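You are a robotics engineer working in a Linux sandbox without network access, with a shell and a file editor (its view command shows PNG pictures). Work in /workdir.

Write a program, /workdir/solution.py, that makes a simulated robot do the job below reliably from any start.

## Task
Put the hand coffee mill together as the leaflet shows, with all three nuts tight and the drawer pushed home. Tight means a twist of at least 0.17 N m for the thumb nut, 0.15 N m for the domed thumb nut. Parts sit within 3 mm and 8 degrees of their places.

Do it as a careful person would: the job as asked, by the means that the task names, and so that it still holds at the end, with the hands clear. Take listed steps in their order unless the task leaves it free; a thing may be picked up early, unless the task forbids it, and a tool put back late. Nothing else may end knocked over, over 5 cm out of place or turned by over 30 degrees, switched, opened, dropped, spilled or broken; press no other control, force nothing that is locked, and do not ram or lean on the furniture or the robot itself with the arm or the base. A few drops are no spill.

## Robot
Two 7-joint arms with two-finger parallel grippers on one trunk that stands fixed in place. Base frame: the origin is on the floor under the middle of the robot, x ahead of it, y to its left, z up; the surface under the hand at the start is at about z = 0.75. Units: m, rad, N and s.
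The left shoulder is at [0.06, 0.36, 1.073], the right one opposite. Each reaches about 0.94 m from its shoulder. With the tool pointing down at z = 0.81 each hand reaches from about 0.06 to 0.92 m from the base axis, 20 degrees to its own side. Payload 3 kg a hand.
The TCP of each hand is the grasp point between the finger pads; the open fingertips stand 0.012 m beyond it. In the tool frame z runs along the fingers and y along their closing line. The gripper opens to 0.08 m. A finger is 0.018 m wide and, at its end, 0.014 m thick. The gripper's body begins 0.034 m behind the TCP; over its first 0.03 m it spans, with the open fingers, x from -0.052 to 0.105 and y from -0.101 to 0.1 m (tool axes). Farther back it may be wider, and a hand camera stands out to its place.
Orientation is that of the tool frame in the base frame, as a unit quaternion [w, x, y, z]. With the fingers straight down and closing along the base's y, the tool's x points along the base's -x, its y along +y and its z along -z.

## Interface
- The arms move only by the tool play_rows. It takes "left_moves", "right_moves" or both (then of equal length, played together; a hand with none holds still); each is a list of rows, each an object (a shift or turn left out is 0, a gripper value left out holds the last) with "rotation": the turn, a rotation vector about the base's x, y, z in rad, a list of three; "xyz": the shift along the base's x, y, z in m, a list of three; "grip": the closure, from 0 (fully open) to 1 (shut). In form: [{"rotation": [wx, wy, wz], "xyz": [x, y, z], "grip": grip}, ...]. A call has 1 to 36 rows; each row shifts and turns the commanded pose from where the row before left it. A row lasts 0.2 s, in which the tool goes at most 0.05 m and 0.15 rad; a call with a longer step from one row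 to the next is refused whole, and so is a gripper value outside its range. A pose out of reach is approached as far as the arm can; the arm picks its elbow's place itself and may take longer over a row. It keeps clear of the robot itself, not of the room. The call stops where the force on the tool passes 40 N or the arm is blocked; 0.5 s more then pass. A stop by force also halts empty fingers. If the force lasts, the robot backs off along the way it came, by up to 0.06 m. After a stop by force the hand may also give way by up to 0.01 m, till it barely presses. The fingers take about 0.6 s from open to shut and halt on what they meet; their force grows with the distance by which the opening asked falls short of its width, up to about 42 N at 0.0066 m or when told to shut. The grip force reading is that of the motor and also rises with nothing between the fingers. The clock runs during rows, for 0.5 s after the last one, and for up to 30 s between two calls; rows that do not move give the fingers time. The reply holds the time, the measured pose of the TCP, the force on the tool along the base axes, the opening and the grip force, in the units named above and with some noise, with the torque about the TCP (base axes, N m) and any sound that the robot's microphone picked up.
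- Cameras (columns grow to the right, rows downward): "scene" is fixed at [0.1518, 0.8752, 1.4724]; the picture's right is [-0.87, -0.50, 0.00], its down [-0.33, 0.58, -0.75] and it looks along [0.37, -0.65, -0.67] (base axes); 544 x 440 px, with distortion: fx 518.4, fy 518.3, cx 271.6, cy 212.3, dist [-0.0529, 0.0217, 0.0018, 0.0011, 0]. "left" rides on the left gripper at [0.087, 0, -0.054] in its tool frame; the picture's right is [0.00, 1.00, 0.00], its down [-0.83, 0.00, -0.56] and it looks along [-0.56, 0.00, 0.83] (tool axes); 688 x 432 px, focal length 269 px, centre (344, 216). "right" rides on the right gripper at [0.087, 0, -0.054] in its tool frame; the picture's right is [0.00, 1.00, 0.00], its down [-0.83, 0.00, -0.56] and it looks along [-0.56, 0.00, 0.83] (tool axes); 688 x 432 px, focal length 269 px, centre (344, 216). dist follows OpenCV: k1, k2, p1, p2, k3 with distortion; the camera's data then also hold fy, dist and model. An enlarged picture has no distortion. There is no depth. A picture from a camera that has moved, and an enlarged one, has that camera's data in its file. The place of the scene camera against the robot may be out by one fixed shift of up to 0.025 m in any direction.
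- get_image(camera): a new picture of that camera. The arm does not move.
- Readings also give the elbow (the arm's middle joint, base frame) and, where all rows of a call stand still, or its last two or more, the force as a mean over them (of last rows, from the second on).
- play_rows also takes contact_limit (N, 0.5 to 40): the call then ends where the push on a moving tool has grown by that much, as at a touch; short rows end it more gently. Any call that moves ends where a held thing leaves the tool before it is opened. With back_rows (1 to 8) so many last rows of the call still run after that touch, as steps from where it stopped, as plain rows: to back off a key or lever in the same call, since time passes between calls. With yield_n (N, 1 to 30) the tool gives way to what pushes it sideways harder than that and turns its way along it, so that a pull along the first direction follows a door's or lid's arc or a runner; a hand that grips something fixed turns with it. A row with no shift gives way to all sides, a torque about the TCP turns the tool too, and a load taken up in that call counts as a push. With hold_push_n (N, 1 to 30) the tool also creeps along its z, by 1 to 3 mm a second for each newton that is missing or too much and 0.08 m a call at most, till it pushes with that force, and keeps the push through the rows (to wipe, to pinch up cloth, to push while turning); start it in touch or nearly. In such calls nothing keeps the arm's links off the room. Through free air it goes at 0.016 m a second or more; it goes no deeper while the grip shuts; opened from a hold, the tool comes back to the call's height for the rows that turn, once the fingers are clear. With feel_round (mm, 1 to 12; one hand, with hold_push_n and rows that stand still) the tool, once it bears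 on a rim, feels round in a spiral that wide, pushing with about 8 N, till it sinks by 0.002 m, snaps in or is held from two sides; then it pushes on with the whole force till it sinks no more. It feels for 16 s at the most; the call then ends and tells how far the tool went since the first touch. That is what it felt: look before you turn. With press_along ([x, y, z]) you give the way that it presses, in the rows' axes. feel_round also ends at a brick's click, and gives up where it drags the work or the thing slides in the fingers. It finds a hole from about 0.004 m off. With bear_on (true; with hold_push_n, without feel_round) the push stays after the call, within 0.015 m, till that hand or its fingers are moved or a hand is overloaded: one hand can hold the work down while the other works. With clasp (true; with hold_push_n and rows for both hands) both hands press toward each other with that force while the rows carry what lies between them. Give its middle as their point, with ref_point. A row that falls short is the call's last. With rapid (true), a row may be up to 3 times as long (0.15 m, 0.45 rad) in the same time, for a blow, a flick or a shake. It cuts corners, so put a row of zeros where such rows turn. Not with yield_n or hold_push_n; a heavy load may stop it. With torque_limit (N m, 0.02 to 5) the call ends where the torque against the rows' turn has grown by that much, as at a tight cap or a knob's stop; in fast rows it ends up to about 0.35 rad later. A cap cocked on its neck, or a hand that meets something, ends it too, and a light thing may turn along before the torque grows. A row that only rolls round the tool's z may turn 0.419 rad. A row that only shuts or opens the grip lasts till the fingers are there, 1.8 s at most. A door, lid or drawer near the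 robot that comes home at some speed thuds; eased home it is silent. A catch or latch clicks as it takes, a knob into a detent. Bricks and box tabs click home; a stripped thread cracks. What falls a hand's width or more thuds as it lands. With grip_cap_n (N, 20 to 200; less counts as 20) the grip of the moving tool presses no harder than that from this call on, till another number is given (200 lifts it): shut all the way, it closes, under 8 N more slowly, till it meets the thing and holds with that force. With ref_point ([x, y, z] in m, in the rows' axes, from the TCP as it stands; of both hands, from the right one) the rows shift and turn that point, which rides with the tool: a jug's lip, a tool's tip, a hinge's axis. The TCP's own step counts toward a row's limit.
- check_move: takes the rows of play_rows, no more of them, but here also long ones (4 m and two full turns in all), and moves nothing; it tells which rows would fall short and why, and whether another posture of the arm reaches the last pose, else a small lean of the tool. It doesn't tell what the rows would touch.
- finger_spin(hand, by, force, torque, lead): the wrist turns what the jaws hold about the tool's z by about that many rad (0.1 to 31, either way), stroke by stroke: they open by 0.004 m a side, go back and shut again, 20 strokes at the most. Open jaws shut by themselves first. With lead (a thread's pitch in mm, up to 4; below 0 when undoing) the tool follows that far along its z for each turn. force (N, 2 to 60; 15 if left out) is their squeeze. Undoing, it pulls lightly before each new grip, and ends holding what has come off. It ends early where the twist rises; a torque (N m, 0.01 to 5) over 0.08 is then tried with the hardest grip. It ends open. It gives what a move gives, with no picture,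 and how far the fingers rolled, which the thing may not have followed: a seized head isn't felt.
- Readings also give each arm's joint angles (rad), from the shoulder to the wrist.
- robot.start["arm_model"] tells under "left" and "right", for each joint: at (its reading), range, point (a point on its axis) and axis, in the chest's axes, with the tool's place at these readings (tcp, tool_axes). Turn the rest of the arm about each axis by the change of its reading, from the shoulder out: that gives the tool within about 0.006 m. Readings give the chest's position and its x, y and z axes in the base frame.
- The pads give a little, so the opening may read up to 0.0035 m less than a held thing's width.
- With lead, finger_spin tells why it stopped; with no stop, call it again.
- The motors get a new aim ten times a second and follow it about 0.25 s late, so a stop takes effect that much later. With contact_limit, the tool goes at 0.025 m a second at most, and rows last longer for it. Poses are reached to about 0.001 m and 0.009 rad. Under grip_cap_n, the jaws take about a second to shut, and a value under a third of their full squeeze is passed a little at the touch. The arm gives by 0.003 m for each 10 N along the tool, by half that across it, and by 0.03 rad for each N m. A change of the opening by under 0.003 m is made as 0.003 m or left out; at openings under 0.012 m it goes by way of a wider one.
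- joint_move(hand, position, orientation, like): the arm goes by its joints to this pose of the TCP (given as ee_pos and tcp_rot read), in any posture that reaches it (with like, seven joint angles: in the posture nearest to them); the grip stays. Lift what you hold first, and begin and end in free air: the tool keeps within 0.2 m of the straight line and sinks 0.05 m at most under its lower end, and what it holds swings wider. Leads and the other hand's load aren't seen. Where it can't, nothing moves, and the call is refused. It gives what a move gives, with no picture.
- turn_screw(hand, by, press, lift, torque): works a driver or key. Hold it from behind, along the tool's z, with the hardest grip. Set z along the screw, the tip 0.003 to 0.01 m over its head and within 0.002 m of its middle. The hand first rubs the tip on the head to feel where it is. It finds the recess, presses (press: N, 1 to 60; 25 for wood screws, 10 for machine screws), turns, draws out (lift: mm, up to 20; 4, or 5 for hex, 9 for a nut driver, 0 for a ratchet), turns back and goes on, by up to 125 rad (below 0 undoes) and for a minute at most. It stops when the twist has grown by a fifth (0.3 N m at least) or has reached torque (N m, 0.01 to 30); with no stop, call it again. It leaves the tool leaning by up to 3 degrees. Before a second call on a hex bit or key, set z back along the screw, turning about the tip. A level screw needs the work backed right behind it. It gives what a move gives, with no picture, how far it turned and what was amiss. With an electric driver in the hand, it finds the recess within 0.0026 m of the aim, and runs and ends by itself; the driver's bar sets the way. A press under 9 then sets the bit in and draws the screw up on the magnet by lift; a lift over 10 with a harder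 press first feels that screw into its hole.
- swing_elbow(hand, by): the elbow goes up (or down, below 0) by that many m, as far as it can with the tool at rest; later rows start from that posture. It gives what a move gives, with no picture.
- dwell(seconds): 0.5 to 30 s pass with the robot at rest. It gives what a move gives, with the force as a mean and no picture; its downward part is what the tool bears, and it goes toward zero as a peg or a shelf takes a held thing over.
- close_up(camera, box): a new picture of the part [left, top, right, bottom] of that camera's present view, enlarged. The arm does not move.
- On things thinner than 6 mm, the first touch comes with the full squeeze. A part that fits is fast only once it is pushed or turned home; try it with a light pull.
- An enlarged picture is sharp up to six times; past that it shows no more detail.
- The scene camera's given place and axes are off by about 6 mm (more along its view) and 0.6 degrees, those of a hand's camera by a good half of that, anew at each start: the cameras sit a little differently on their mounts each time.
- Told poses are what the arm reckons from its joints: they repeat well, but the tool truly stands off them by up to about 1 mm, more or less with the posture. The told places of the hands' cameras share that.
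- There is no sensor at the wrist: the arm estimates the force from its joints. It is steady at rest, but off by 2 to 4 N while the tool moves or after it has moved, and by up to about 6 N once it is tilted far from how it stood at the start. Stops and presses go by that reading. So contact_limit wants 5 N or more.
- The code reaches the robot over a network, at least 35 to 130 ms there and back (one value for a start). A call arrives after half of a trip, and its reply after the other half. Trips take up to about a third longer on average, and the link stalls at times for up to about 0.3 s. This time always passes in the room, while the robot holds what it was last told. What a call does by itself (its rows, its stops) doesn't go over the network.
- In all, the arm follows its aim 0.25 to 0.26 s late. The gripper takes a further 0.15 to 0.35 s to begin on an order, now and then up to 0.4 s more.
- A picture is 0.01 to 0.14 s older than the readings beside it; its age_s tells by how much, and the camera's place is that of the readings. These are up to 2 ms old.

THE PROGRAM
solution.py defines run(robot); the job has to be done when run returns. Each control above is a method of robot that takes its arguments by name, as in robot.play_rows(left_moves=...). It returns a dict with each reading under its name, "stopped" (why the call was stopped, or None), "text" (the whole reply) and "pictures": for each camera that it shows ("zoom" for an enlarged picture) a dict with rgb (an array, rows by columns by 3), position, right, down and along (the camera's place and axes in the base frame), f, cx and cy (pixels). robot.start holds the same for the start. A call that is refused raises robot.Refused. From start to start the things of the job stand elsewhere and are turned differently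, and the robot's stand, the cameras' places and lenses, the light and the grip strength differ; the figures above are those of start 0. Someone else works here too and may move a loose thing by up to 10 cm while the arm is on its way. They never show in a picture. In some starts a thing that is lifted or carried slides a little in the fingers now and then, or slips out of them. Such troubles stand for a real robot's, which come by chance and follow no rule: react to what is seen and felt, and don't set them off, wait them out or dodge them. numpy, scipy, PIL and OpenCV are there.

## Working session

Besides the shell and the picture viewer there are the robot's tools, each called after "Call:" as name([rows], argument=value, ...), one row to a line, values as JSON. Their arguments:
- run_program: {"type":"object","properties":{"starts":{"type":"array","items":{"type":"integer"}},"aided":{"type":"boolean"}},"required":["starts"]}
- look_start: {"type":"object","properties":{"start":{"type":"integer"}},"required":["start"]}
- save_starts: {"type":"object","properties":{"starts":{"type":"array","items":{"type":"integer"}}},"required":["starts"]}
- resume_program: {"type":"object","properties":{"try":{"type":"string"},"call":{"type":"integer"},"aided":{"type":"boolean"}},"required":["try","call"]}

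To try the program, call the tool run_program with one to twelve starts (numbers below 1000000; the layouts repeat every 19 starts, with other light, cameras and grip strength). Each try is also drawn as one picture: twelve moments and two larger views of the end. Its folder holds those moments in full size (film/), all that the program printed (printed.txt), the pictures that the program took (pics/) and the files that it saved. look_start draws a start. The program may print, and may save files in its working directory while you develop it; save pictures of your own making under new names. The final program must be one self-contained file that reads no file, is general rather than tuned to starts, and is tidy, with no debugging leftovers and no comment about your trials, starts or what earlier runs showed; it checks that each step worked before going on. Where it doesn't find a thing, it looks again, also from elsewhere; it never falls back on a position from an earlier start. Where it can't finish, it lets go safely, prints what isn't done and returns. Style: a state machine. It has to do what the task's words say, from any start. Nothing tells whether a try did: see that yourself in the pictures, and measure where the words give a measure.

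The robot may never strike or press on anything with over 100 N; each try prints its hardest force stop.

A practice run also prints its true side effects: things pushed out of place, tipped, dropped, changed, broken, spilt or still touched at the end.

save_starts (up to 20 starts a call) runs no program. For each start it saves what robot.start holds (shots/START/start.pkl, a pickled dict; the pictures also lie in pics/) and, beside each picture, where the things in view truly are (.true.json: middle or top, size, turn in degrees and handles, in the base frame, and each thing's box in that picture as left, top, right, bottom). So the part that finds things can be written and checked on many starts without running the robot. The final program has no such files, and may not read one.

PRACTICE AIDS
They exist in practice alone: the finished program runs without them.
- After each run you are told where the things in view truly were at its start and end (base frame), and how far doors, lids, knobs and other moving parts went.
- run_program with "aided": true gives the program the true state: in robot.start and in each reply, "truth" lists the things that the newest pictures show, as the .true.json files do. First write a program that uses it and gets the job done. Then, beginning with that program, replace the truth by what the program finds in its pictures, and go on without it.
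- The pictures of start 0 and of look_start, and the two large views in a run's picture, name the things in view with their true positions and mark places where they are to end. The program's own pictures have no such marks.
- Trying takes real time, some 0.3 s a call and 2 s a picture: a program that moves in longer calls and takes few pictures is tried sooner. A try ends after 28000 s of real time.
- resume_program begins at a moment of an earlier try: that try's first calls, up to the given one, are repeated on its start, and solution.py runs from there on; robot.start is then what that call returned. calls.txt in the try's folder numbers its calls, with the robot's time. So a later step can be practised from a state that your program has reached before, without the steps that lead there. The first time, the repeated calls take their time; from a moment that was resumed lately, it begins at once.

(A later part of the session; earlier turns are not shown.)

```bash
cd /workdir && cat dev/f_plan.py
```

```text
# --------------------------------------------------------------------------- planning

LEANS = (0, 0.3, -0.3, 0.55, -0.5, 0.8)
HOVER = 45 * MM             # how far over a grasp the hand stops to look
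RISE = 20 * MM              # how far it rises with a part that it has taken, or from one that it has let go
SKIM = 1.2 * MM             # how near the fingertips go to what a part lies on
LEAST_ROOM, AMPLE_ROOM = 3 * MM, 15 * MM
TO_TAKE, TO_LET_GO = 13 * MM, 9 * MM        # how much wider than a part the fingers open
SCREW_OPENING = 33 * MM
DRAWER_LANE = np.array([[(-48, -234, 5), (48, -64, 60)]]) * MM
FAIR_SWEEP, LEAST_SWEEP = 0.85, 0.3         # of one stroke on a nut, rad
# How the case may wander on the table while the nuts are tightened.
DRIFTS = [np.r_[6 * MM * shift, 0.07 * side * Z] for shift, side in ((X, 1), (-Y, 1), (Y, -1), (-X, -1))]
STAND_OFF = 0.1             # from how far the second hand comes in to stop the crank

# A hand's hold on a part: the tool's pose in the part's axes, and the width between the fingers.
Hold = namedtuple("Hold", "arm part grip width")
# A part's way from a hold to a goal, which is its entry on the mill or else a place on the table.
Move = namedtuple("Move", "hold goal fitting")


def lowest(shape, frame):
    return (shape.cloud @ frame[2, :3]).min() + frame[2, 3]


def grasps(part, frame, fitting):
    """The grips on a part that lies at a frame, as (cost, grip, width), the cheapest first."""
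    found, floor = [], lowest(part.shape, frame) + SKIM
    for number, pinch in enumerate(part.pinches):
        if fitting and not pinch.fits:
            continue
        if pinch.closings is not None:
            closings = [frame[:3, :3] @ closing for closing in pinch.closings]
        elif abs(frame[2, 2]) > 0.95:
            closings = [frame[:3, :3] @ level(2 * math.pi * k / ROUND) for k in range(ROUND)]
        else:
            closings = [side * unit(np.cross(frame[:3, 2], Z)) for side in (-1, 1)]
        x, y, z = carry(frame, np.array(pinch.centre) * MM)
        for closing, lean, deeper in product(closings, LEANS, (0, 4)):
            tip = z - (pinch.depth + deeper) * MM
            if abs(closing[2]) < 0.3 and not (deeper and (tip < floor - 2 * MM or frame[2, 2] > 0.95)):
                tool = stance((x, y, max(tip, floor) + tip_drop(lean)), math.atan2(-closing[0], closing[1]), lean)
                found.append(((12 * abs(lean) + 0.5 * number) * MM, inverse(frame) @ tool, pinch.width * MM))
    return sorted(found, key=lambda entry: entry[0])


def straddles(part, frame, tool, width):
    """Whether the open hand can come down over a part and close on nothing but the place meant."""
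    cloud = carry(inverse(tool) @ frame, part.shape.cloud)
    return (gap_to_boxes(cloud, finger_boxes(width + 1.5 * MM), MM) > 0
            and gap_to_boxes(cloud, HULL, 4 * MM) > 2.5 * MM
            and all(gap_to_boxes(cloud - tool[2, :3] * rise, finger_boxes(min(width + TO_TAKE, SPAN)), MM) > 0.3 * MM
                    for rise in (0, 10 * MM, 25 * MM)))


def toppled(shape, rotation, axis):
    """How a shape that is let go in this orientation comes to lie, rolling about a level axis; None if in doubt."""
    angles = np.radians(np.arange(-120, 121, 2))
    ups = np.array([rotation.T @ turn(-axis * angle) @ Z for angle in angles])
    heights = -((shape.cloud - shape.cloud.mean(0)) @ ups.T).min(0)
    ends = []
    for i in (len(angles) // 2 - 2, len(angles) // 2 + 2):
        while 0 < i < len(angles) - 1 and min(heights[i - 1], heights[i + 1]) < heights[i]:
            i += 1 if heights[i + 1] < heights[i - 1] else -1
        ends.append(angles[i])
    return turn(axis * ends[0]) @ rotation if abs(ends[0] - ends[1]) < 0.05 and abs(ends[0]) < 0.7 else None


def covered(points, cloud, margin):
    """Which points lie beside a cloud, seen from above, and not much higher than it."""
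    near = cKDTree(cloud[:, :2]).query(points[:, :2], distance_upper_bound=margin)[0] < margin
    return near & (points[:, 2] < cloud[:, 2].max() + 0.06)


def longest_run(flags):
    """The start and the length of the longest run of true flags round a circle."""
    best = (0, 0)
    for start in range(len(flags)):
        length = next((k for k in range(len(flags)) if not flags[(start + k) % len(flags)]), len(flags))
        best = max(best, (length, start))
    return best[::-1]


class Bench:
    """What is known of the table top, and the ways that the arms can take over it."""

    def __init__(self, left, right):
        self.left, self.right = self.arms = left, right
        self.parts = mill_parts()
        self.case, self.spindle, self.ring, self.hopper, *self.nuts, self.collar, self.crank, self.dome, self.drawer = \
            self.parts
        self.bottles = []
        self.fixed = np.zeros((0, 3))       # everything on the table that is no part of the mill
        self.cruise = 0                     # the least height of a way, raised when a hand has met something unseen
        self.caution = 1                    # scales the margins, lowered when they leave no way

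    def bulk(self, part, frame):
        """A cloud over a part. Under the mounted crank it reaches down, as no hand can get past it to go there."""
        cloud = carry(frame, part.shape.cloud)
        drops = (0.04, 0.08) if part is self.crank and frame[2, 3] > TABLE + 0.14 else ()
        return np.vstack([cloud, *(cloud[::3] - Z * drop for drop in drops)])

    def cloud(self, *without):
        there = (part for part in self.parts if part.frame is not None and part not in without)
        return np.vstack([self.fixed, *(self.bulk(part, part.frame) for part in there)])

    def seen(self):
        return [part for part in self.parts + self.bottles if part.known]

    def loose(self):
        return [part for part in self.parts if part.known and not part.mounted and part is not self.case]

    def raise_skyline(self, points):
        """Takes those points of a relief for fixed things that lie on no known part."""
        for part in self.seen():
            points = points[~covered(points, part.cloud, 20 * MM)]
        bottles = (carry(bottle.frame, bottle.shape.cloud * (1.2, 1.2, 1.03)) for bottle in self.bottles)
        self.fixed = np.vstack([skyline(points), *bottles])

    def note(self, part, frame):
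        """Takes note of where a part lies; what was taken for a fixed thing there is that part."""
        if part is self.case:
            self.place_case(frame)
        part.frame, part.known = frame, True
        self.fixed = self.fixed[~covered(self.fixed, part.cloud, 12 * MM)]

    def place_case(self, frame):
        for part in self.parts:
            if part.mounted:
                part.frame = frame @ inverse(self.case.frame) @ part.frame
        self.case.frame = frame

    def entries(self, part):
        """The poses, all alike, in which a part can enter the mill."""
        first, count = self.case.frame @ part.entry, part.symmetry
        if part is self.crank:
            first, count = pose(first[:3, 3], yaw=yaw_of(self.spindle.frame)), 4
        return [first @ pose(yaw=2 * math.pi * k / count) for k in range(count)]

    def nearest_entry(self, part):
        return min(self.entries(part), key=lambda entry: np.linalg.norm(turn_between(part.frame, entry)))

    def way(self, part):
        return self.case.frame[:3, :3] @ part.way

    def admit(self, part):
        """Counts a part as mounted if it was seen at its entry or on its way home from there, and tells whether so."""
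        place = inverse(self.case.frame) @ part.frame
        off, way = place[:3, 3] - part.entry[:3, 3], np.array(part.way)
        part.mounted = bool(part.known and np.linalg.norm(np.cross(off, way)) < 3 * MM and tilt_of(place) < 0.2
                            and -(part.rest_of_way + 3) * MM < off @ way < part.slack + 1 * MM)
        if part.mounted:
            part.done = not part.rest_of_way
            position = part.entry[:3, 3] + way * (0 if part.done else off @ way)
            part.frame = self.case.frame @ pose(position, yaw=yaw_of(place))
        return part.mounted

    # ---- taking and placing

    def ease(self, arm, tools, opening, cloud):
        """A score for the room and the reach of an arm along these tool poses; None if it lacks either."""
        gap = room(tools[0], opening, cloud)
        if gap < self.caution * LEAST_ROOM:
            return None
        slack = 0.6
        for tool in tools:
            joints = arm.solve(tool)
            if joints is None or arm.forearm_room(joints, cloud) < self.caution * AMPLE_ROOM:
                return None
            slack = min(slack, arm.slack(joints))
        lane = (tool for a, b in zip(tools, tools[1:]) for tool in between(a, b, stride=0.016))
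        if any(room(tool, opening, cloud) < self.caution * LEAST_ROOM for tool in lane):
            return None
        return min(gap, AMPLE_ROOM) + 10 * MM * slack

    def taking(self, hold, frame, cloud):
        tool = frame @ hold.grip
        tried = any(apart(tool, other) < 5 * MM and np.allclose(tool, other, atol=0.2) for other in hold.part.spoilt)
        if tried or not straddles(hold.part, frame, tool, hold.width):
            return None
        return self.ease(hold.arm, [tool, shifted(tool, Z * HOVER)], min(hold.width + TO_TAKE, SPAN), cloud)

    def landing(self, hold, cloud, scores):
        """The best entry for a held part, with its score; scores keeps what was worked out before."""
        back, best = self.way(hold.part) * hold.part.gates[0] * MM, (None, None)
        for entry in self.entries(hold.part):
            tool = entry @ hold.grip
            key = (hold.arm.side, *np.round(tool[:3] * [30, 30, 30, 1000]).astype(int).flat)
            if key not in scores:
                tools = [shifted(tool, way) for way in (0 * Z, Z * RISE, back, back + Z * 0.03)]
                scores[key] = self.ease(hold.arm, tools, hold.width + TO_LET_GO, cloud)
            if scores[key] is not None and (best[0] is None or scores[key] > best[0]):
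                best = scores[key], entry
        return best

    def direct(self, arm, part, frame, scores, any_will_do=False):
        """The best move that takes a part from a frame straight onto the mill, if there is one."""
        cloud, best = self.cloud(part), (-math.inf, None)
        for cost, grip, width in grasps(part, frame, True):
            if 2 * (AMPLE_ROOM + 6 * MM) - cost <= best[0] or (any_will_do and best[1]):
                break
            hold = Hold(arm, part, grip, width)
            there, entry = self.landing(hold, cloud, scores)
            here = None if there is None else self.taking(hold, frame, cloud)
            if here is not None:
                swing = abs(wrap(heading_of(entry @ grip) - heading_of(frame @ grip)))
                best = max(best, (here + there - cost - 0.3 * MM * swing, Move(hold, entry, True)), key=lambda e: e[0])
        return best[1]

    def free_spots(self, near, cloud):
        """A few places on the table, well apart, with much room about them and not far from a point."""
        grid = np.array(list(product(np.arange(0.38, 0.72, 0.02), np.arange(-0.1, 0.66, 0.02))))
        gaps = cKDTree(cloud[:, :2]).query(grid)[0]
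        spots = []
        for i in np.argsort(0.12 * np.linalg.norm(grid - near[:2], axis=1) - np.minimum(gaps, 0.16)):
            if len(spots) < 4 and all(np.linalg.norm(grid[i] - spot) > 0.09 for spot in spots):
                spots.append(grid[i])
        return spots

    @staticmethod
    def lay_down(hold):
        """The lean at which a held part is best put on the table, and how it then comes to lie at heading 0."""
        shape, up, best = hold.part.shape, hold.grip[2, :3], (math.inf, None, None)
        for lean in (math.atan2(up[0], -up[2]), *np.arange(-0.45, 0.96, 0.07)):
            tool = stance((0, 0, 0), 0, lean)
            frame = tool @ inverse(hold.grip)
            floor = lowest(shape, frame)
            clear = carry(tool, HULL_CORNERS)[:, 2].min() - floor > 4 * MM and -tip_drop(lean) - floor > -1.5 * MM
            lying = toppled(shape, frame[:3, :3], Y) if clear and abs(lean) < 1.1 else None
            if lying is not None:
                tilt = math.acos(np.clip(abs(lying[2, 2]) if hold.part.reversible else lying[2, 2], -1, 1))
                cost = tilt + 0.4 * np.linalg.norm(turn_between(frame, lying))
                best = min(best, (cost, lean, lying), key=lambda entry: entry[0])
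        return best

    def set_downs(self, hold, spots, cloud, heading):
        """Places on the table for a held part, as (its pose when let go, its pose at rest)."""
        _, lean, lying = self.lay_down(hold)
        shape = hold.part.shape
        for spot, swing in product(spots if lean is not None else (), sorted(np.arange(-6, 6) * math.pi / 6, key=abs)):
            poses = []
            for frame in (stance((0, 0, 0), 0, lean) @ inverse(hold.grip), pose(rotation=lying)):
                frame = pose(yaw=heading + swing) @ frame
                poses.append(shifted(frame, [*spot - hold.part.middle(frame)[:2], TABLE - lowest(shape, frame)]))
            tool = poses[0] @ hold.grip
            if (gap_to_boxes(carry(inverse(poses[0]), cloud), shape.bounds[None]) > AMPLE_ROOM
                    and self.ease(hold.arm, [tool, shifted(tool, Z * HOVER)], hold.width + TO_LET_GO, cloud)):
                yield poses

    def staged(self, arm, part, frame, scores):
        """A move that puts a part on the table more upright, or else where it can be taken straight to the mill."""
        cloud, options = self.cloud(part), []
        for cost, grip, width in grasps(part, frame, False):
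            hold = Hold(arm, part, grip, width)
            ease = self.taking(hold, frame, cloud)
            if ease is not None:
                options.append((cost - ease + 0.05 * self.lay_down(hold)[0], hold))
        spots = self.free_spots(part.middle(frame), cloud)
        for _, hold in sorted(options, key=lambda entry: entry[0])[:6]:
            for goal, lying in islice(self.set_downs(hold, spots, cloud, heading_of(frame @ hold.grip)), 16):
                if (tilt_of(lying) < tilt_of(frame) - 0.5
                        or any(self.direct(other, part, lying, scores, True) for other in self.arms)):
                    return Move(hold, goal, False)
        return None

    def aside(self, part, *spared):
        """A move that takes a loose part to a free place, away from the spared clouds too."""
        cloud = self.cloud(part)
        spots = self.free_spots(part.middle(), np.vstack([self.cloud(), *spared]))
        for arm, (_, grip, width) in product(self.arms, grasps(part, part.frame, False)):
            hold = Hold(arm, part, grip, width)
            if self.taking(hold, part.frame, cloud):
                for goal, _ in self.set_downs(hold, spots, np.vstack([cloud, *spared]), heading_of(part.frame @ grip)):
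                    return Move(hold, goal, False)
        return None

    def built(self, part):
        """A cloud over the fixed things and over the mill as it will stand when a part's turn comes."""
        frame, earlier = self.case.frame, self.parts[1:self.parts.index(part)]
        near = self.fixed[np.linalg.norm(self.fixed - frame[:3, 3], axis=1) < 0.7]
        places = [(one, frame @ one.entry) for one in earlier]
        if part is self.dome:
            places += [(self.crank, frame @ self.crank.entry @ pose(yaw=k * math.pi / 4)) for k in range(1, 8)]
        return np.vstack([near, self.case.cloud, *(self.bulk(*place) for place in places)])

    def barred(self, part, stage):
        """Whether the mill, built up to a stage, keeps both hands from a part where it lies."""
        def free(cloud):
            return any(self.taking(Hold(arm, part, grip, width), part.frame, cloud) for arm in self.arms
                       for _, grip, width in grasps(part, part.frame, False))

        return apart(part.frame, self.case.frame) < 0.3 and not free(self.built(stage)) and free(self.fixed)

    def moves(self, part):
        """Moves that bring a part nearer to its place, the better kinds first; None for a kind that has none."""
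        loose, scores = [other for other in self.loose() if other is not part], {}
        if part in (self.spindle, self.hopper):
            yield from (self.aside(other) for other in loose if self.barred(other, other))
        for kind, arm in product((self.direct, self.staged), self.arms):
            yield kind(arm, part, part.frame, scores)
        for other in sorted(loose, key=lambda other: np.linalg.norm(other.middle() - part.middle())):
            if min(np.linalg.norm(other.middle() - one.middle()) for one in (part, self.case)) < 0.2:
                yield self.aside(other)

    # ---- screwing and pushing

    @staticmethod
    def screw_tool(part, position, heading):
        pinch = part.pinches[0]
        return stance(position + Z * ((pinch.centre[2] - pinch.depth) * MM + tip_drop(0)), heading)

    def window(self, part, cloud, need=6 * MM):
        """The heading at which a stroke on a nut begins, and how far it can go from there."""
        home = carry(self.case.frame @ part.entry, -Z * part.rest_of_way * MM)
        step, flags, need = 2 * math.pi / 42, [], self.caution * need
        for k in range(42):
            tool = self.screw_tool(part, home, -k * step)
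            joints = self.left.solve(tool) if room(tool, SCREW_OPENING, cloud) > need else None
            flags.append(joints is not None and self.left.forearm_room(joints, cloud) > 0.7 * need)
        start, length = longest_run(flags)
        sweep = min((length - 1) * step, 1.8)
        return -(start + (length - 1) / 2) * step + sweep / 2, sweep

    def brakes(self, cloud, least=FAIR_SWEEP):
        """Poses in which the right hand's shut fingers stand in the way of the crank's knob, each with its side
        of the mill and the domed nut's window beside that hand."""
        centre = carry(self.case.frame, Z * 0.168)
        towards = self.right.bearing(centre) + math.pi
        for aside, lean in product((0, 0.3, -0.3, 0.6, -0.6, 0.9, -0.9, 1.2), (-1.0, -1.2, -0.8)):
            side = towards + aside
            tool = stance(centre + 0.085 * level(side) + Z * tip_drop(lean), side + math.pi, lean)
            if self.ease(self.right, [tool, tool @ pose(-Z * STAND_OFF)], 0, cloud):
                other = self.right.cloud(tool, self.right.solve(tool), 0)
                other = other[other[:, 2] > centre[2] + 0.02]
                start, sweep = self.window(self.dome, np.vstack([cloud, other]), 22 * MM)
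                if sweep > least:
                    yield tool, side, start, sweep

    def pusher(self, cloud):
        """An arm, and the pose in which its shut fingers touch the knob of the drawer when that is home."""
        knob = self.case.frame @ self.drawer.entry @ seat(0, self.drawer.rest_of_way - 26.8, 19.5)
        back = self.way(self.drawer) * (self.drawer.rest_of_way + 12) * MM
        for arm, lean in product((self.left, self.right), (-0.45, 0.85)):
            tool = stance((0, 0, 0), -math.copysign(math.pi / 2, lean), lean)
            tool = knob @ shifted(tool, -carry(tool, (math.copysign(9.3, lean) * MM, 0, 12 * MM)))
            if self.ease(arm, [tool, shifted(tool, back), shifted(tool, back + Z * HOVER)], 0, cloud):
                return arm, tool
        return None

    # ---- the case's place

    def can_land(self, part):
        """Whether some hold on the upright part would bring it onto the mill when its turn comes."""
        cloud, upright, scores = self.built(part), pose(Z * TABLE), {}
        return any(self.landing(Hold(arm, part, grip, width), cloud, scores)[0] for arm in self.arms
                   for _, grip, width in grasps(part, upright, True) if straddles(part, upright, upright @ grip, width))

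    def workable(self, frame, *leaving):
        """Whether every later step has room and is within reach with the case at this frame, once some parts are
        leaving its way."""
        if gap_to_boxes(carry(inverse(frame), self.fixed), DRAWER_LANE) < 4 * MM:
            return False
        before, self.case.frame = self.case.frame, frame
        answer = (all(self.window(nut, self.built(nut))[1] > FAIR_SWEEP for nut in self.nuts)
                  and self.pusher(self.built(self.drawer)) and any(self.brakes(self.built(self.crank)))
                  and all(self.can_land(part) for part in (self.drawer, self.ring, self.hopper))
                  and not any(self.barred(part, self.spindle) for part in self.loose() if part not in leaving))
        self.case.frame = before
        return bool(answer)

    def roomy(self, frame, margin, *leaving):
        """Whether the case's place stays workable however the case may wander, with this margin."""
        return all(self.workable(nudged(frame, margin * drift), *leaving) for drift in (np.zeros(6), *DRIFTS))

    def shunts(self):
        """Places to which the bare case can go without passing over a fixed thing, each with the loose parts that
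        lie in its way; the least troublesome first."""
        start, loose = self.case.frame, self.loose()
        outline = self.case.shape.cloud[self.case.shape.cloud[:, 2] == 0]
        outline = outline[np.abs(outline).max(1) > 0.07][::2]
        clouds = [self.fixed, *(part.cloud for part in loose)]
        owners = np.repeat(np.arange(len(clouds) + 1), [*map(len, clouds), 1])
        tree, found = cKDTree(np.vstack(clouds)[:, :2]), []
        for x, y, swing in product(*start[:2, 3, None] + np.arange(-0.3, 0.31, 0.03), np.radians(range(-180, 180, 15))):
            if x > 0.38 and 0 < y < 0.5:
                goal = pose((x, y, TABLE), yaw=yaw_of(start) + swing)
                cost = apart(start, goal) + 0.06 * abs(swing)
                swept = np.vstack([carry(frame, outline) for frame in between(start, goal, swing, 0.015)])[:, :2]
                met = {*owners[tree.query(swept, distance_upper_bound=8 * MM)[1]],
                       *owners[tree.query(swept[-len(outline):], distance_upper_bound=22 * MM)[1]]}
                if 0 not in met:
                    in_way = [part for i, part in enumerate(loose) if i + 1 in met]
                    found.append((cost + 0.15 * len(in_way), goal, in_way))
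        return [entry[1:] for entry in sorted(found, key=lambda entry: entry[0])]

    def relocation(self):
        """The next move that serves to bring the bare case to a workable place."""
        case, cloud = self.case, self.cloud(self.case)
        holds = [Hold(self.left, case, grip, width) for _, grip, width in grasps(case, case.frame, False)]
        holds = list(islice((hold for hold in holds if self.taking(hold, case.frame, cloud)), 8))
        for goal, in_way in self.shunts():
            if not self.roomy(goal, 1.3, *in_way):
                continue
            for hold in holds:
                tool = goal @ hold.grip
                if self.ease(self.left, [tool, shifted(tool, Z * HOVER)], hold.width + TO_LET_GO, cloud):
                    lane = (carry(frame, case.shape.cloud) for frame in between(case.frame, goal))
                    move = self.aside(in_way[0], *lane) if in_way else Move(hold, goal, False)
                    if move:
                        return move
                    break
        return None

    # ---- ways through the air

    def viewpoints(self, arm, target, radius, heading, leans):
        """Tool poses near a heading whose camera has the ball of this radius round a target in plain sight."""
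        cloud = self.cloud()
        around = cloud[np.linalg.norm(cloud - target, axis=1) > radius + 0.02]
        for aside, lean in product(sorted(np.arange(-8, 8) * math.pi / 8, key=abs), leans):
            tool = stance((0, 0, 0), heading + aside, lean)
            tool = shifted(tool, target - carry(tool @ CAMERA, Z * (0.15 + 1.2 * radius)))
            if (gap_to_rod(around, target, (tool @ CAMERA)[:3, 3], 0.01) > 0
                    and room(tool, SPAN, cloud, 1) > 22 * MM and self.ease(arm, [tool], SPAN, cloud)):
                yield tool

    def path(self, start, goal, swing, opening, cloud, hold):
        """Poses that lead a hand over everything to a goal; a load is kept low."""
        def clear(tool):
            if room(tool, opening, cloud, 1) < (AMPLE_ROOM if hold else 22 * MM):
                return False
            if hold is None:
                return tool[2, 3] > TABLE + 0.035
            frame, shape = tool @ inverse(hold.grip), hold.part.shape
            return (lowest(shape, frame) > TABLE + 12 * MM
                    and gap_to_boxes(carry(inverse(frame), cloud), shape.bounds[None]) > 12 * MM)

        poses = [start, *between(start, goal, swing, 0.03)]
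        heights = [max(min(start[2, 3], goal[2, 3]) if hold else tool[2, 3], self.cruise) for tool in poses]
        for i, tool in enumerate(poses):
            while heights[i] < TABLE + 0.5 and not clear(shifted(tool, Z * (heights[i] - tool[2, 3]))):
                heights[i] += 0.008
        heights = np.array([max(heights[max(i - 1, 0):i + 2]) for i in range(len(poses))])
        heights[[0, -1]] = np.maximum(heights[[0, -1]], (start[2, 3], goal[2, 3]))
        heights = np.minimum(np.maximum.accumulate(heights), np.maximum.accumulate(heights[::-1])[::-1])
        way = [start]
        for tool in (*(shifted(tool, Z * (z - tool[2, 3])) for tool, z in zip(poses, heights)), goal):
            if not np.allclose(tool, way[-1], atol=1e-5):
                way += between(way[-1], tool, stride=0.045 if len(way) > 1 else 0.02)
        return way[1:]

    def route(self, arm, goal, opening, cloud, hold):
        """A path that the arm can follow in a good posture, turning either way round; None if there is none."""
        short = wrap(heading_of(goal) - heading_of(arm.tool))
        for swing in (short, short - math.copysign(2 * math.pi, short)):
            if arm.track(between(arm.tool, goal, swing)):
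                way = self.path(arm.tool, goal, swing, opening, cloud, hold)
                track = arm.track(way)
                if (track and arm.droop(track[-1]) < 0.7 and abs(track[-1][2]) < 1.1
                        and all(arm.forearm_room(joints, cloud) > 0 for joints in track[::2])):
                    return way
        return None
```

```bash
cd /workdir && cat dev/c_parts.py dev/d_arm.py
```

```text
# --------------------------------------------------------------------------- the mill's parts

LID = 87                    # height of the case's top, mm
SQUARE = 100.7              # height of the middle of the square on the spindle, mm
PITCH = 1 * MM              # of all three threads
STUD = 58.1                 # the studs stand this far out along both axes, mm


def cap(radius, foot, top, steps=6):
    """The corners of a rounded top."""
    angles = np.linspace(0, math.pi / 2, steps)[:-1]
    return [(radius * math.cos(a), foot + (top - foot) * math.sin(a)) for a in angles] + [(0, top)]


def case_shape():
    """The drawer's opening faces -y."""
    shape = Shape(2.0).box((-73.9, 73.9), (-73.9, 73.9), (75.4, LID)).circle(24.4, (0, 0, LID))
    shape.box((-73.5, 73.5), (-73.5, 73.5), (0, 12), edges=False)
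    shape.box((-64, 64), (-64, 64), (12, 75.4), edges=False)
    for side in (-1, 1):
        shape.line(*[(side * x, y, LID) for x, y in ((24.5, 6.3), (33.6, 6.3), (33.6, -6.3), (24.5, -6.3))])
        shape.lathe([(2.9, LID), (2.9, 103.5), (2, 105.2), (0, 105.2)], (side * STUD, side * STUD, 0), soft=(1,))
    shape.cloud = shape.cloud[np.linalg.norm(shape.cloud[:, :2], axis=1) > 24.4 * MM]
    return shape


def opening_shape():
    """The rim of the drawer's opening in the case."""
    shape = Shape(1.5).line((-41.2, -64.2, 13), (-41.2, -64.2, 51.5), (41.2, -64.2, 51.5), (41.2, -64.2, 13))
    return shape.box((-64, 64), (-64, 64), (12, 75.4), edges=False)


THREADED_TIP = [(2.85, 105.2), (2.85, 115.7), (1.9, 117.3), (0, 117.3)]


def spindle_shape():
    shape = Shape(0.7).lathe([(0, 0), (4, 0), (4, 13.2), (16.6, 13.2), (7.7, 37.2), (4.92, 37.2), (4.92, 96.2),
                              (0, 96.2)])
    shape.box((-3.25, 3.25), (-3.25, 3.25), (96.2, 105.2), edges=False)
    return shape.lathe(THREADED_TIP, soft=(1,))


def square_shape():
    """The spindle's upper end, about the middle of its square."""
    shape = Shape(0.3).box((-3.25, 3.25), (-3.25, 3.25), (-4.5, 4.5))
    shape.lathe([(4.92, -12), (4.92, -4.5), (0, -4.5)])
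    return shape.lathe(THREADED_TIP, (0, 0, -SQUARE), soft=(1,))


def ears_shape():
    """The two lugs of the ring burr."""
    return Shape(1.0).box((22.8, 32.5), (-5, 5), (16, 20)).box((-22.8, -32.5), (-5, 5), (16, 20))


def ring_shape():
    return ears_shape().lathe([(15, 0), (22.5, 0), (23.5, 1), (23.5, 30), (22.5, 31), (18.45, 31), (12.9, 18), (15, 0)],
                              soft=(6,))


def hopper_shape():
    shape = Shape(1.2).lathe([(24.4, 0), (34.1, 0), (34.1, 3.9), (27.6, 3.9), (27.6, 9.2), (41.3, 39.9), (38.05, 39.9),
                              (24.4, 8.4), (24.4, 0)], soft=(4, 7))
    shape.lathe([(5.4, 27), (11, 27), (11, 52.9), (10, 53.9), (5.4, 53.9), (5.4, 27)])
    for side in (-1, 1):
        shape.box((side * 32, side * 93), (-11, 11), (0, 3.5)).circle(4, (side * 82.2, 0, 3.5))
    return shape


def nut_shape():
    return Shape(0.6).lathe([(3.3, 0), (6.7, 0), (6.7, 8), (12.53, 8), (12.53, 17), (11.5, 18), (3.3, 18), (3.3, 0)])


def collar_shape():
    return Shape(0.7).lathe([(6.1, 0), (15, 0), (16, 1), (16, 7), (15, 8), (6.1, 8), (5.55, 4), (6.1, 0)], soft=(6,))


def crank_shape():
    """The hub lies at the origin, the knob along +x."""
    shape = Shape(0.8).lathe([(0, 0), (10.45, 0), (10.45, 9.4), (9.85, 10), (0, 10)])
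    shape.line(*[(3.7 * x, 3.7 * y, 10) for x, y in ((1, 1), (-1, 1), (-1, -1), (1, -1), (1, 1))])
    shape.box((8.5, 91.9), (-5.6, 5.6), (4, 7.8))
    knob = [(0, 0), (5, 0), (5, 4), (6, 7.8), (6, 16.5), (9.8, 17.5), (12.85, 20.5)] + cap(12.85, 31.6, 38)
    return shape.lathe(knob, (85, 0, 0), soft=range(4, 12))


def dome_shape():
    return Shape(0.6).lathe([(0, 0), (12.53, 0), (12.53, 13.2)] + cap(12.2, 13.2, 19.5, 7), soft=range(4, 9))


def drawer_shape():
    """The origin lies at the foot of the front's inner face, and the knob points along -y."""
    shape = Shape(2.0).box((-44.7, 44.7), (-7.6, 0), (0, 42)).box((-40, 40), (111.4, 116.2), (0, 36))
    shape.box((-35.2, 35.2), (0, 111.4), (0, 5))
    for side in (-1, 1):
        shape.box((side * 40, side * 35.2), (0, 111.4), (0, 36))
    knob = [(3.9, 0), (3.9, 7.5), (8.7, 10.4), (8.7, 17.7), (6.7, 19.2), (0, 19.2)]
    return shape.lathe(knob, (0, -7.6, 21), turn(X * math.pi / 2), soft=(2, 3))


def bottle_shape():
    """A square syrup bottle, which is no part of the mill."""
    return Shape(2.0).box((-24, 24), (-24, 24), (5, 105)).lathe([(14, 105), (14, 133), (10, 133)])


ROUND = 24                  # the symmetry of a part that looks alike all round
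ACROSS, ALONG = (Y, -Y), (X, -X)

# Where the fingers may close on a part: the middle between them and the closing lines (None for any line across
# its z), in its axes; the width; how far the fingertips go past the middle; whether the part can be fitted so.
Pinch = namedtuple("Pinch", "centre closings width depth fits", defaults=(True,))


def seat(x, y, z, yaw=0.0):
    return pose(np.array([x, y, z]) * MM, yaw=yaw)


@dataclass(eq=False)
class Part:
    """A part of the mill: what it looks like, how it is held and fitted, and what is known of it."""

    name: str
    shape: Shape
    symmetry: int                   # how many turns about its z look alike
    tint: tuple                     # see View.tint
    pinches: list
    entry: np.ndarray = None        # where the hand lets go of it, in the case's axes
    gates: tuple = ()               # how far before the entry the hand stops to take aim, mm
    way: tuple = (0, 0, 1)          # from the entry back along the way that it comes
    rest_of_way: float = 0          # how far it is then screwed or pushed on, mm
    reversible: bool = False
    frame: np.ndarray = None        # its pose when last seen
    known: bool = False
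    mounted: bool = False
    done: bool = False
    spoilt: tuple = ()              # tool poses at which taking it has failed

    @cached_property
    def rests(self):
        ups = [up for up in stable_ups(self.shape, self.symmetry) if not (self.reversible and up[2] < -0.9)]
        return [Rest(self.shape, up, self.symmetry) for up in ups]

    @property
    def slack(self):
        """How far short of its entry it may come to rest, as a nut does on the start of its thread."""
        return (2 + 0.3 * self.rest_of_way) * MM

    @property
    def cloud(self):
        return carry(self.frame, self.shape.cloud)

    def corners(self, margin=6 * MM):
        return carry(self.frame, list(product(*(self.shape.bounds + [[-margin], [margin]]).T)))

    def middle(self, frame=None):
        return carry(self.frame if frame is None else frame, self.shape.bounds.mean(0))


def mill_parts():
    """The parts in the order of the leaflet."""
    plate = [Pinch(48.3 * side * axis + 82 * Z, (axis, -axis), 51.3, 5) for axis in (Y, X) for side in (-1, 1)]
    walls = [Pinch((37.6 * side, y, 29), ALONG, 4.8, 7, y < 20) for y in (18, 56, 96) for side in (-1, 1)]
    nuts = [Part(f"{which} thumb nut", nut_shape(), ROUND, (0.15, -0.56), [Pinch((0, 0, 13), None, 25, 6.5)],
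                 seat(side * STUD, side * STUD, 98), (11,), rest_of_way=7)
            for which, side in (("first", 1), ("second", -1))]
    return [
        Part("case", case_shape(), 2, (0.35, -0.2), plate),
        Part("spindle", spindle_shape(), ROUND, (0.08, -0.06), [Pinch((0, 0, 82), None, 9.8, 6)],
             seat(0, 0, 54), (56, 17)),
        Part("ring burr", ring_shape(), 2, (0.04, 0.0),
             [Pinch((0, 0, 26), None, 47, 3.6), Pinch((0, 0, 14), None, 47, 5, False)], seat(0, 0, 67), (111, 24)),
        Part("hopper", hopper_shape(), 2, (0.44, -1.1),
             [Pinch((0, 0, 48.5), None, 22, 6), Pinch((0, 0, 51), None, 22, 4, False),
              Pinch((0, 0, 2), ACROSS, 68.2, 4, False)], seat(0, 0, LID, math.pi / 4), (91, 60, 21)),
        *nuts,
        Part("collar", collar_shape(), ROUND, (0.77, -0.13), [Pinch((0, 0, 4), None, 32, 2.8)],
             seat(0, 0, 141), (34,), reversible=True),
        Part("crank", crank_shape(), 1, (0.07, 0.06),
             [Pinch((0, 0, 5), (Y,), 20.9, 3.8), Pinch((45, 0, 5.9), ACROSS, 11.2, 4.7, False),
              Pinch((85, 0, 27), None, 25.7, 6, False), Pinch((45, 0, 5.9), (Z, -Z), 3.8, 4, False)],
             seat(0, 0, 150), (33,)),
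        Part("domed nut", dome_shape(), ROUND, (0.03, 0.03), [Pinch((0, 0, 6.6), None, 25, 5.2)],
             seat(0, 0, 165), (11,), rest_of_way=5),
        Part("drawer", drawer_shape(), 1, (0.33, -0.27), [*walls, Pinch((0, 113.8, 29), ACROSS, 4.8, 7, False)],
             seat(0, -111, 13.5), (93,), (0, -1, 0), 46.8),
    ]


# --------------------------------------------------------------------------- the arms

DOWN = np.diag([-1.0, 1.0, -1.0])
CAMERA = pose((0.0866, 0, -0.0539), turn(-Y * 0.5975) @ turn(Z * math.pi / 2))
SPAN = 0.08                 # the widest opening
TOUCH = 8                   # the push, in N, at which a guarded move stops

# The hand as boxes (lowest corner, highest corner) in the tool's axes, and the wrist behind it as a rod.
BODY = np.array([[(-22, -101, -60), (22, 101, -34)], [(-32, -104, -125), (32, 104, -60)],
                 [(-52, -25, -90), (-22, 25, -45)]]) * MM
CAMERA_BOXES = np.array([[(70, -16, -72), (106, 16, -35)], [(22, -8, -100), (70, 8, -62)]]) * MM
HULL = np.vstack([BODY, CAMERA_BOXES])
HULL_CORNERS = np.vstack([list(product(*box.T)) for box in HULL])
FINGER = np.array([[(-9.3, 0, -6.6), (9.3, 14.5, 12)], [(-10.5, 7, -16), (10.5, 21, -6.6)],
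                   [(-10.8, 12, -34), (10.8, 28, -16)]]) * MM
WRIST = (-0.15 * Z, -0.23 * Z, 0.052)


class Dropped(Setback):
    """What the hand held has left it."""


class Refused(Setback):
    """The robot would not take a call."""


class Blocked(Setback):
    """An arm was stopped on its way."""


def stance(position, heading, lean=0.0):
    """A tool pose with a level closing line. With heading 0 the camera is on the robot's side of the hand;
    a lean above 0 raises the camera."""
    return pose(position, turn(Z * heading) @ turn(Y * lean) @ DOWN)


def heading_of(tool):
    return math.atan2(-tool[0, 1], tool[1, 1])


def tip_drop(lean):
    """How far the lowest corner of a finger lies under the TCP."""
    return (12 * math.cos(lean) + 8 * abs(math.sin(lean))) * MM


def finger_boxes(opening):
    finger = FINGER + Y * opening / 2
    return np.vstack([finger, np.sort(finger * (1, -1, 1), axis=1)])


def boxes_shape(boxes):
    shape = Shape(3.0)
    for box in boxes:
        shape.box(*box.T / MM, edges=False)
    return shape


def gap_to_boxes(points, boxes, enough=0.03):
    """The least distance from any of the points to any of the boxes, up to enough; below 0 inside one."""
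    points = points[((points > boxes[:, 0].min(0) - enough) & (points < boxes[:, 1].max(0) + enough)).all(1)]
    for low, high in boxes:
        out = np.maximum(low - points, points - high)
        inmost = np.maximum(np.maximum(out[:, 0], out[:, 1]), out[:, 2])
        near = inmost < enough
        gaps = np.linalg.norm(np.maximum(out[near], 0), axis=1) + np.minimum(inmost[near], 0)
        enough = gaps.min(initial=enough)
    return enough


def gap_to_rod(points, a, b, radius):
    share = np.clip((points - a) @ (b - a) / ((b - a) @ (b - a)), 0, 1)
    return np.linalg.norm(points - a - np.outer(share, b - a), axis=1).min(initial=1.0) - radius


def room(tool, opening, cloud, finger_weight=3):
    """How near the hand comes to the table and to a cloud; a gap at the fingers counts for more."""
    cloud = cloud[cloud[:, 2] > min(tool[2, 3], carry(tool, HULL_CORNERS)[:, 2].min()) - 0.045]
    cloud = carry(inverse(tool), cloud[((cloud - carry(tool, -0.1 * Z)) ** 2).sum(1) < 0.22 ** 2])
    return min(finger_weight * gap_to_boxes(cloud, finger_boxes(opening)), gap_to_boxes(cloud, HULL),
               gap_to_rod(cloud, *WRIST), carry(tool, HULL_CORNERS)[:, 2].min() - TABLE)


def between(start, end, swing=None, stride=0.04):
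    """Poses along a straight way, the last of them its end; swing is the change of heading."""
    if swing is None:
        swing = wrap(heading_of(end) - heading_of(start))
    shift, rest = end[:3, 3] - start[:3, 3], turn_between(start, turn(-Z * swing) @ end[:3, :3])
    count = math.ceil(max(np.linalg.norm(shift) / stride, (abs(swing) + np.linalg.norm(rest)) / 0.135, 1))
    return [pose(start[:3, 3] + s * shift, turn(Z * s * swing) @ turn(s * rest) @ start[:3, :3])
            for s in np.arange(1, count + 1) / count]


class Arm:
    """One arm: its readings, its joints' geometry, its camera, and the calls that move it."""

    def __init__(self, robot, side):
        self.robot, self.side = robot, side
        self.reading = robot.start
        model = robot.start["arm_model"][side]
        chest = pose(robot.start["chest position"], np.array(robot.start["chest axes"]).T)
        self.rest, self.limits = np.array(model["at"]), np.array(model["range"])
        self.pivots, self.axes = carry(chest, model["point"]), unit(np.array(model["axis"]) @ chest[:3, :3].T)
        self.handed = np.sign(self.axes[0, 2])      # the two arms are mirror images
        self.tool_at_rest = self.tool
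        self.mount = np.eye(4)          # the camera's true pose in the axes of its told pose
        self.calibrated = False
        self.white = self.view(robot.start["pictures"][side]).white

    # ---- readings

    def read(self, name):
        return np.array(self.reading[f"{self.side}_{name}"])

    @property
    def tool(self):
        w, x, y, z = self.read("tcp_rot")
        return pose(self.read("ee_pos"), Rotation.from_quat([x, y, z, w]).as_matrix())

    @property
    def joints(self):
        return self.read("joint angles")

    @property
    def opening(self):
        return float(self.read("opening"))

    # ---- geometry

    def links(self, joints):
        """The tool's pose, and each joint's place and axis, at these angles."""
        rotation, shift, pivots, axes = np.eye(3), np.zeros(3), [], []
        for pivot, axis, angle in zip(self.pivots, self.axes, joints - self.rest):
            pivots.append(rotation @ pivot + shift)
            axes.append(rotation @ axis)
            rotation = rotation @ turn(axis * angle)
            shift = pivots[-1] - rotation @ pivot
        return pose(shift, rotation) @ self.tool_at_rest, np.array(pivots), np.array(axes)

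    def bearing(self, position):
        x, y, _ = position - self.pivots[0]
        return math.atan2(y, x)

    def slack(self, joints):
        """How far the joints are from their limits, and the elbow from being straight."""
        return min((joints - self.limits[:, 0]).min(), (self.limits[:, 1] - joints).min(), joints[3] - 0.5)

    def droop(self, joints):
        """By what angle the elbow has swung from its highest place round the line from shoulder to wrist."""
        shoulder, elbow, wrist = self.links(joints)[1][[0, 3, 4]]
        return math.acos(np.clip(unit(np.cross(wrist - shoulder, Z)) @ unit(np.cross(wrist - shoulder, elbow - shoulder)), -1, 1))

    def _approach(self, target, joints, upright=0.0):
        """The joint angles one least step nearer to a tool pose, and how far off the tool was before it."""
        tool, pivots, axes = self.links(joints)
        error = np.r_[target[:3, 3] - tool[:3, 3], 0.3 * turn_between(tool, target)]
        jacobian = np.vstack([np.cross(axes, tool[:3, 3] - pivots).T, 0.3 * axes.T])
        wish = -upright * joints * (np.arange(7) == 2)
        step = wish + jacobian.T @ np.linalg.solve(jacobian @ jacobian.T + 1e-5 * np.eye(6), error - jacobian @ wish)
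        return joints + step / max(1, np.abs(step).max() / 0.5), np.linalg.norm(error)

    def solve(self, target):
        """Joint angles for a tool pose, elbow up and well inside the limits; None if there are none."""
        wrist = carry(target, -0.207 * Z)
        if np.linalg.norm(wrist - self.pivots[0]) > 0.81:
            return None
        bearing, middle = self.bearing(wrist), self.limits[6].mean()
        joints = np.array([self.handed * bearing, 0.2, 0, 2.0, 0, 1.0, self.handed * (bearing - heading_of(target))])
        for count in range(16):
            joints, error = self._approach(target, joints, 0.5)
            if count > 2 and error < 0.5 * MM:
                joints[6] = middle + wrap(joints[6] - middle)
                return joints if self.slack(joints) > 0.2 and abs(joints[2]) < 0.7 and abs(joints[4]) < 1.7 else None
        return None

    def track(self, poses):
        """The joint angles that the arm will take along these poses; None if it cannot follow them freely."""
        joints = self.joints
        track = [joints]
        least = min(0.06, self.slack(joints) - 0.02)
        for target in poses:
            for _ in range(7):
                joints, error = self._approach(target, joints)
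                if error < 2 * MM:
                    break
            if error > 2 * MM or self.slack(joints) < least:
                return None
            track.append(joints)
        return track

    def forearm(self, joints):
        """The forearm as rods (one end, other end, radius); it meets the wrist from one side."""
        _, pivots, axes = self.links(joints)
        wrist, back, side = pivots[4], -self.handed * axes[4], self.handed * axes[5]
        return [(wrist, wrist + 0.08 * side, 0.052), (wrist + 0.085 * side, wrist + 0.06 * side + 0.2 * back, 0.042),
                (wrist + 0.23 * back, pivots[3], 0.066)]

    def forearm_room(self, joints, cloud):
        cloud = cloud[cloud[:, 2] > TABLE + 0.04][::3]
        return min(min(gap_to_rod(cloud, a, b, radius), min(a[2], b[2]) - radius - TABLE - 0.04)
                   for a, b, radius in self.forearm(joints))

    def cloud(self, tool, joints, opening):
        """Points over the hand, the wrist and the forearm."""
        ball = unit(np.array([way for way in product((-2, -1, 0, 1, 2), repeat=3) if max(np.abs(way)) == 2]))
        rods = [(carry(tool, WRIST[0]), carry(tool, WRIST[1]), WRIST[2]), *self.forearm(joints)]
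        balls = [centre + radius * ball for a, b, radius in rods for centre in np.linspace(a, b, 5)]
        return np.vstack([carry(tool, boxes_shape([*finger_boxes(opening), *HULL]).cloud), *balls])

    # ---- calls

    def call(self, name, **arguments):
        try:
            reply = getattr(self.robot, name)(**arguments)
        except self.robot.Refused as refusal:
            raise Refused(f"{name} was refused: {refusal}")
        if f"{self.side}_ee_pos" in reply:
            self.reading = reply
        if "left the tool" in (reply.get("stopped") or ""):
            raise Dropped("the part slipped out of the fingers")
        return reply

    def play(self, rows, guard=None):
        """Plays rows. With a guard (N) a touch ends them quietly; otherwise any stop is a setback."""
        options = {"contact_limit": guard} if guard else {}
        for first in range(0, len(rows), 36):
            stopped = self.call("play_rows", **{f"{self.side}_moves": rows[first:first + 36]}, **options)["stopped"]
            if stopped and guard:
                return
            if stopped:
                raise Blocked(f"the {self.side} arm was stopped: {stopped}")

    def follow(self, poses, opening=None, guard=None):
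        poses = [self.tool, *poses]
        rows = [{"xyz": (b[:3, 3] - a[:3, 3]).tolist(), "rotation": turn_between(a, b).tolist()}
                for a, b in zip(poses[:-1], poses[1:])]
        if opening is not None:
            rows = rows or [{}]
            rows[len(rows) // 3].update(self.grip_row(opening))
        self.play(rows, guard)

    def go(self, target):
        self.follow(between(self.tool, target, stride=0.02))

    def shift(self, shift):
        self.go(shifted(self.tool, shift))

    def settle(self, target):
        """Goes to a pose nearby and takes up what the arm falls short of it."""
        for _ in range(3):
            if apart(self.tool, target) > 0.25 * MM or np.linalg.norm(turn_between(self.tool, target)) > 0.005:
                self.go(target)

    def feel(self, target, guard=TOUCH):
        """Goes slowly to a pose, or till it touches something; returns how far it fell short."""
        way = unit(target[:3, 3] - self.tool[:3, 3])
        self.follow(between(self.tool, target, stride=5 * MM), guard=guard)
        return (target[:3, 3] - self.tool[:3, 3]) @ way

    def wriggle(self, target, way):
        """Presses along a way and feels round till the load sinks in; returns how far it then is from a pose."""
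        self.call("play_rows", **{f"{self.side}_moves": [{}, {}]}, hold_push_n=TOUCH, feel_round=3, press_along=way.tolist())
        return (target[:3, 3] - self.tool[:3, 3]) @ way

    def swing_to(self, target):
        joints = self.solve(target)
        if joints is None:
            raise Refused("the pose is out of reach")
        x, y, z, w = Rotation.from_matrix(target[:3, :3]).as_quat().tolist()
        self.call("joint_move", hand=self.side, position=target[:3, 3].tolist(), orientation=[w, x, y, z],
                  like=joints.tolist())

    def raise_elbow(self):
        if self.droop(self.joints) > 0.35:
            self.call("swing_elbow", hand=self.side, by=0.3)

    def stroke_rows(self, sweep, width, opening):
        """Rows that grip a knurled head as hard as the fingers can, turn it clockwise, let go and turn back."""
        count = math.ceil(sweep / 0.38)
        there, back = ([{"rotation": [0, 0, way * sweep / count]}] * count for way in (-1, 1))
        return [self.grip_row(width - 7 * MM), *there, self.grip_row(opening), *back]

    def withstands(self, torque):
        """Whether the knurled head between the fingers takes this twist without turning on."""
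        reply = self.call("finger_spin", hand=self.side, by=0.7, force=60, torque=torque, lead=PITCH / MM)
        if reply["stopped"] and "torque asked" not in reply["stopped"]:
            raise Setback(f"the stroke was stopped: {reply['stopped']}")
        return bool(reply["stopped"]) and abs(reply["fingers rolled"]) < 0.3

    @staticmethod
    def grip_row(opening):
        return {"grip": float(np.clip(1 - opening / SPAN, 0, 1))}

    def grip(self, opening):
        self.play([self.grip_row(opening)])

    def look(self, points=None):
        """A picture of the hand's camera, enlarged round the points if there are any."""
        if points is None:
            picture = self.call("get_image", camera=self.side)["pictures"][self.side]
        else:
            lens = self.robot.start["pictures"][self.side]
            size = np.array(lens["rgb"].shape[1::-1])
            seen = carry(inverse(self.tool @ CAMERA @ self.mount), points)
            pixels = [lens["cx"], lens["cy"]] + lens["f"] * seen[:, :2] / np.maximum(seen[:, 2:], 0.01)
            pixels = np.clip(pixels, 0, size)
            half = size / 2 * np.clip((np.ptp(pixels, axis=0) / size).max(), 1 / 6, 0.99)
            middle = np.clip((pixels.min(0) + pixels.max(0)) / 2, half, size - half)
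            box = [int(round(edge)) for edge in (*(middle - half), *(middle + half))]
            picture = self.call("close_up", camera=self.side, box=box)["pictures"]["zoom"]
        return self.view(picture)

    def view(self, picture):
        view = View(picture, self.mount)
        view.screens = [(boxes_shape([*finger_boxes(self.opening), BODY[0]]), self.tool)]
        return view
```

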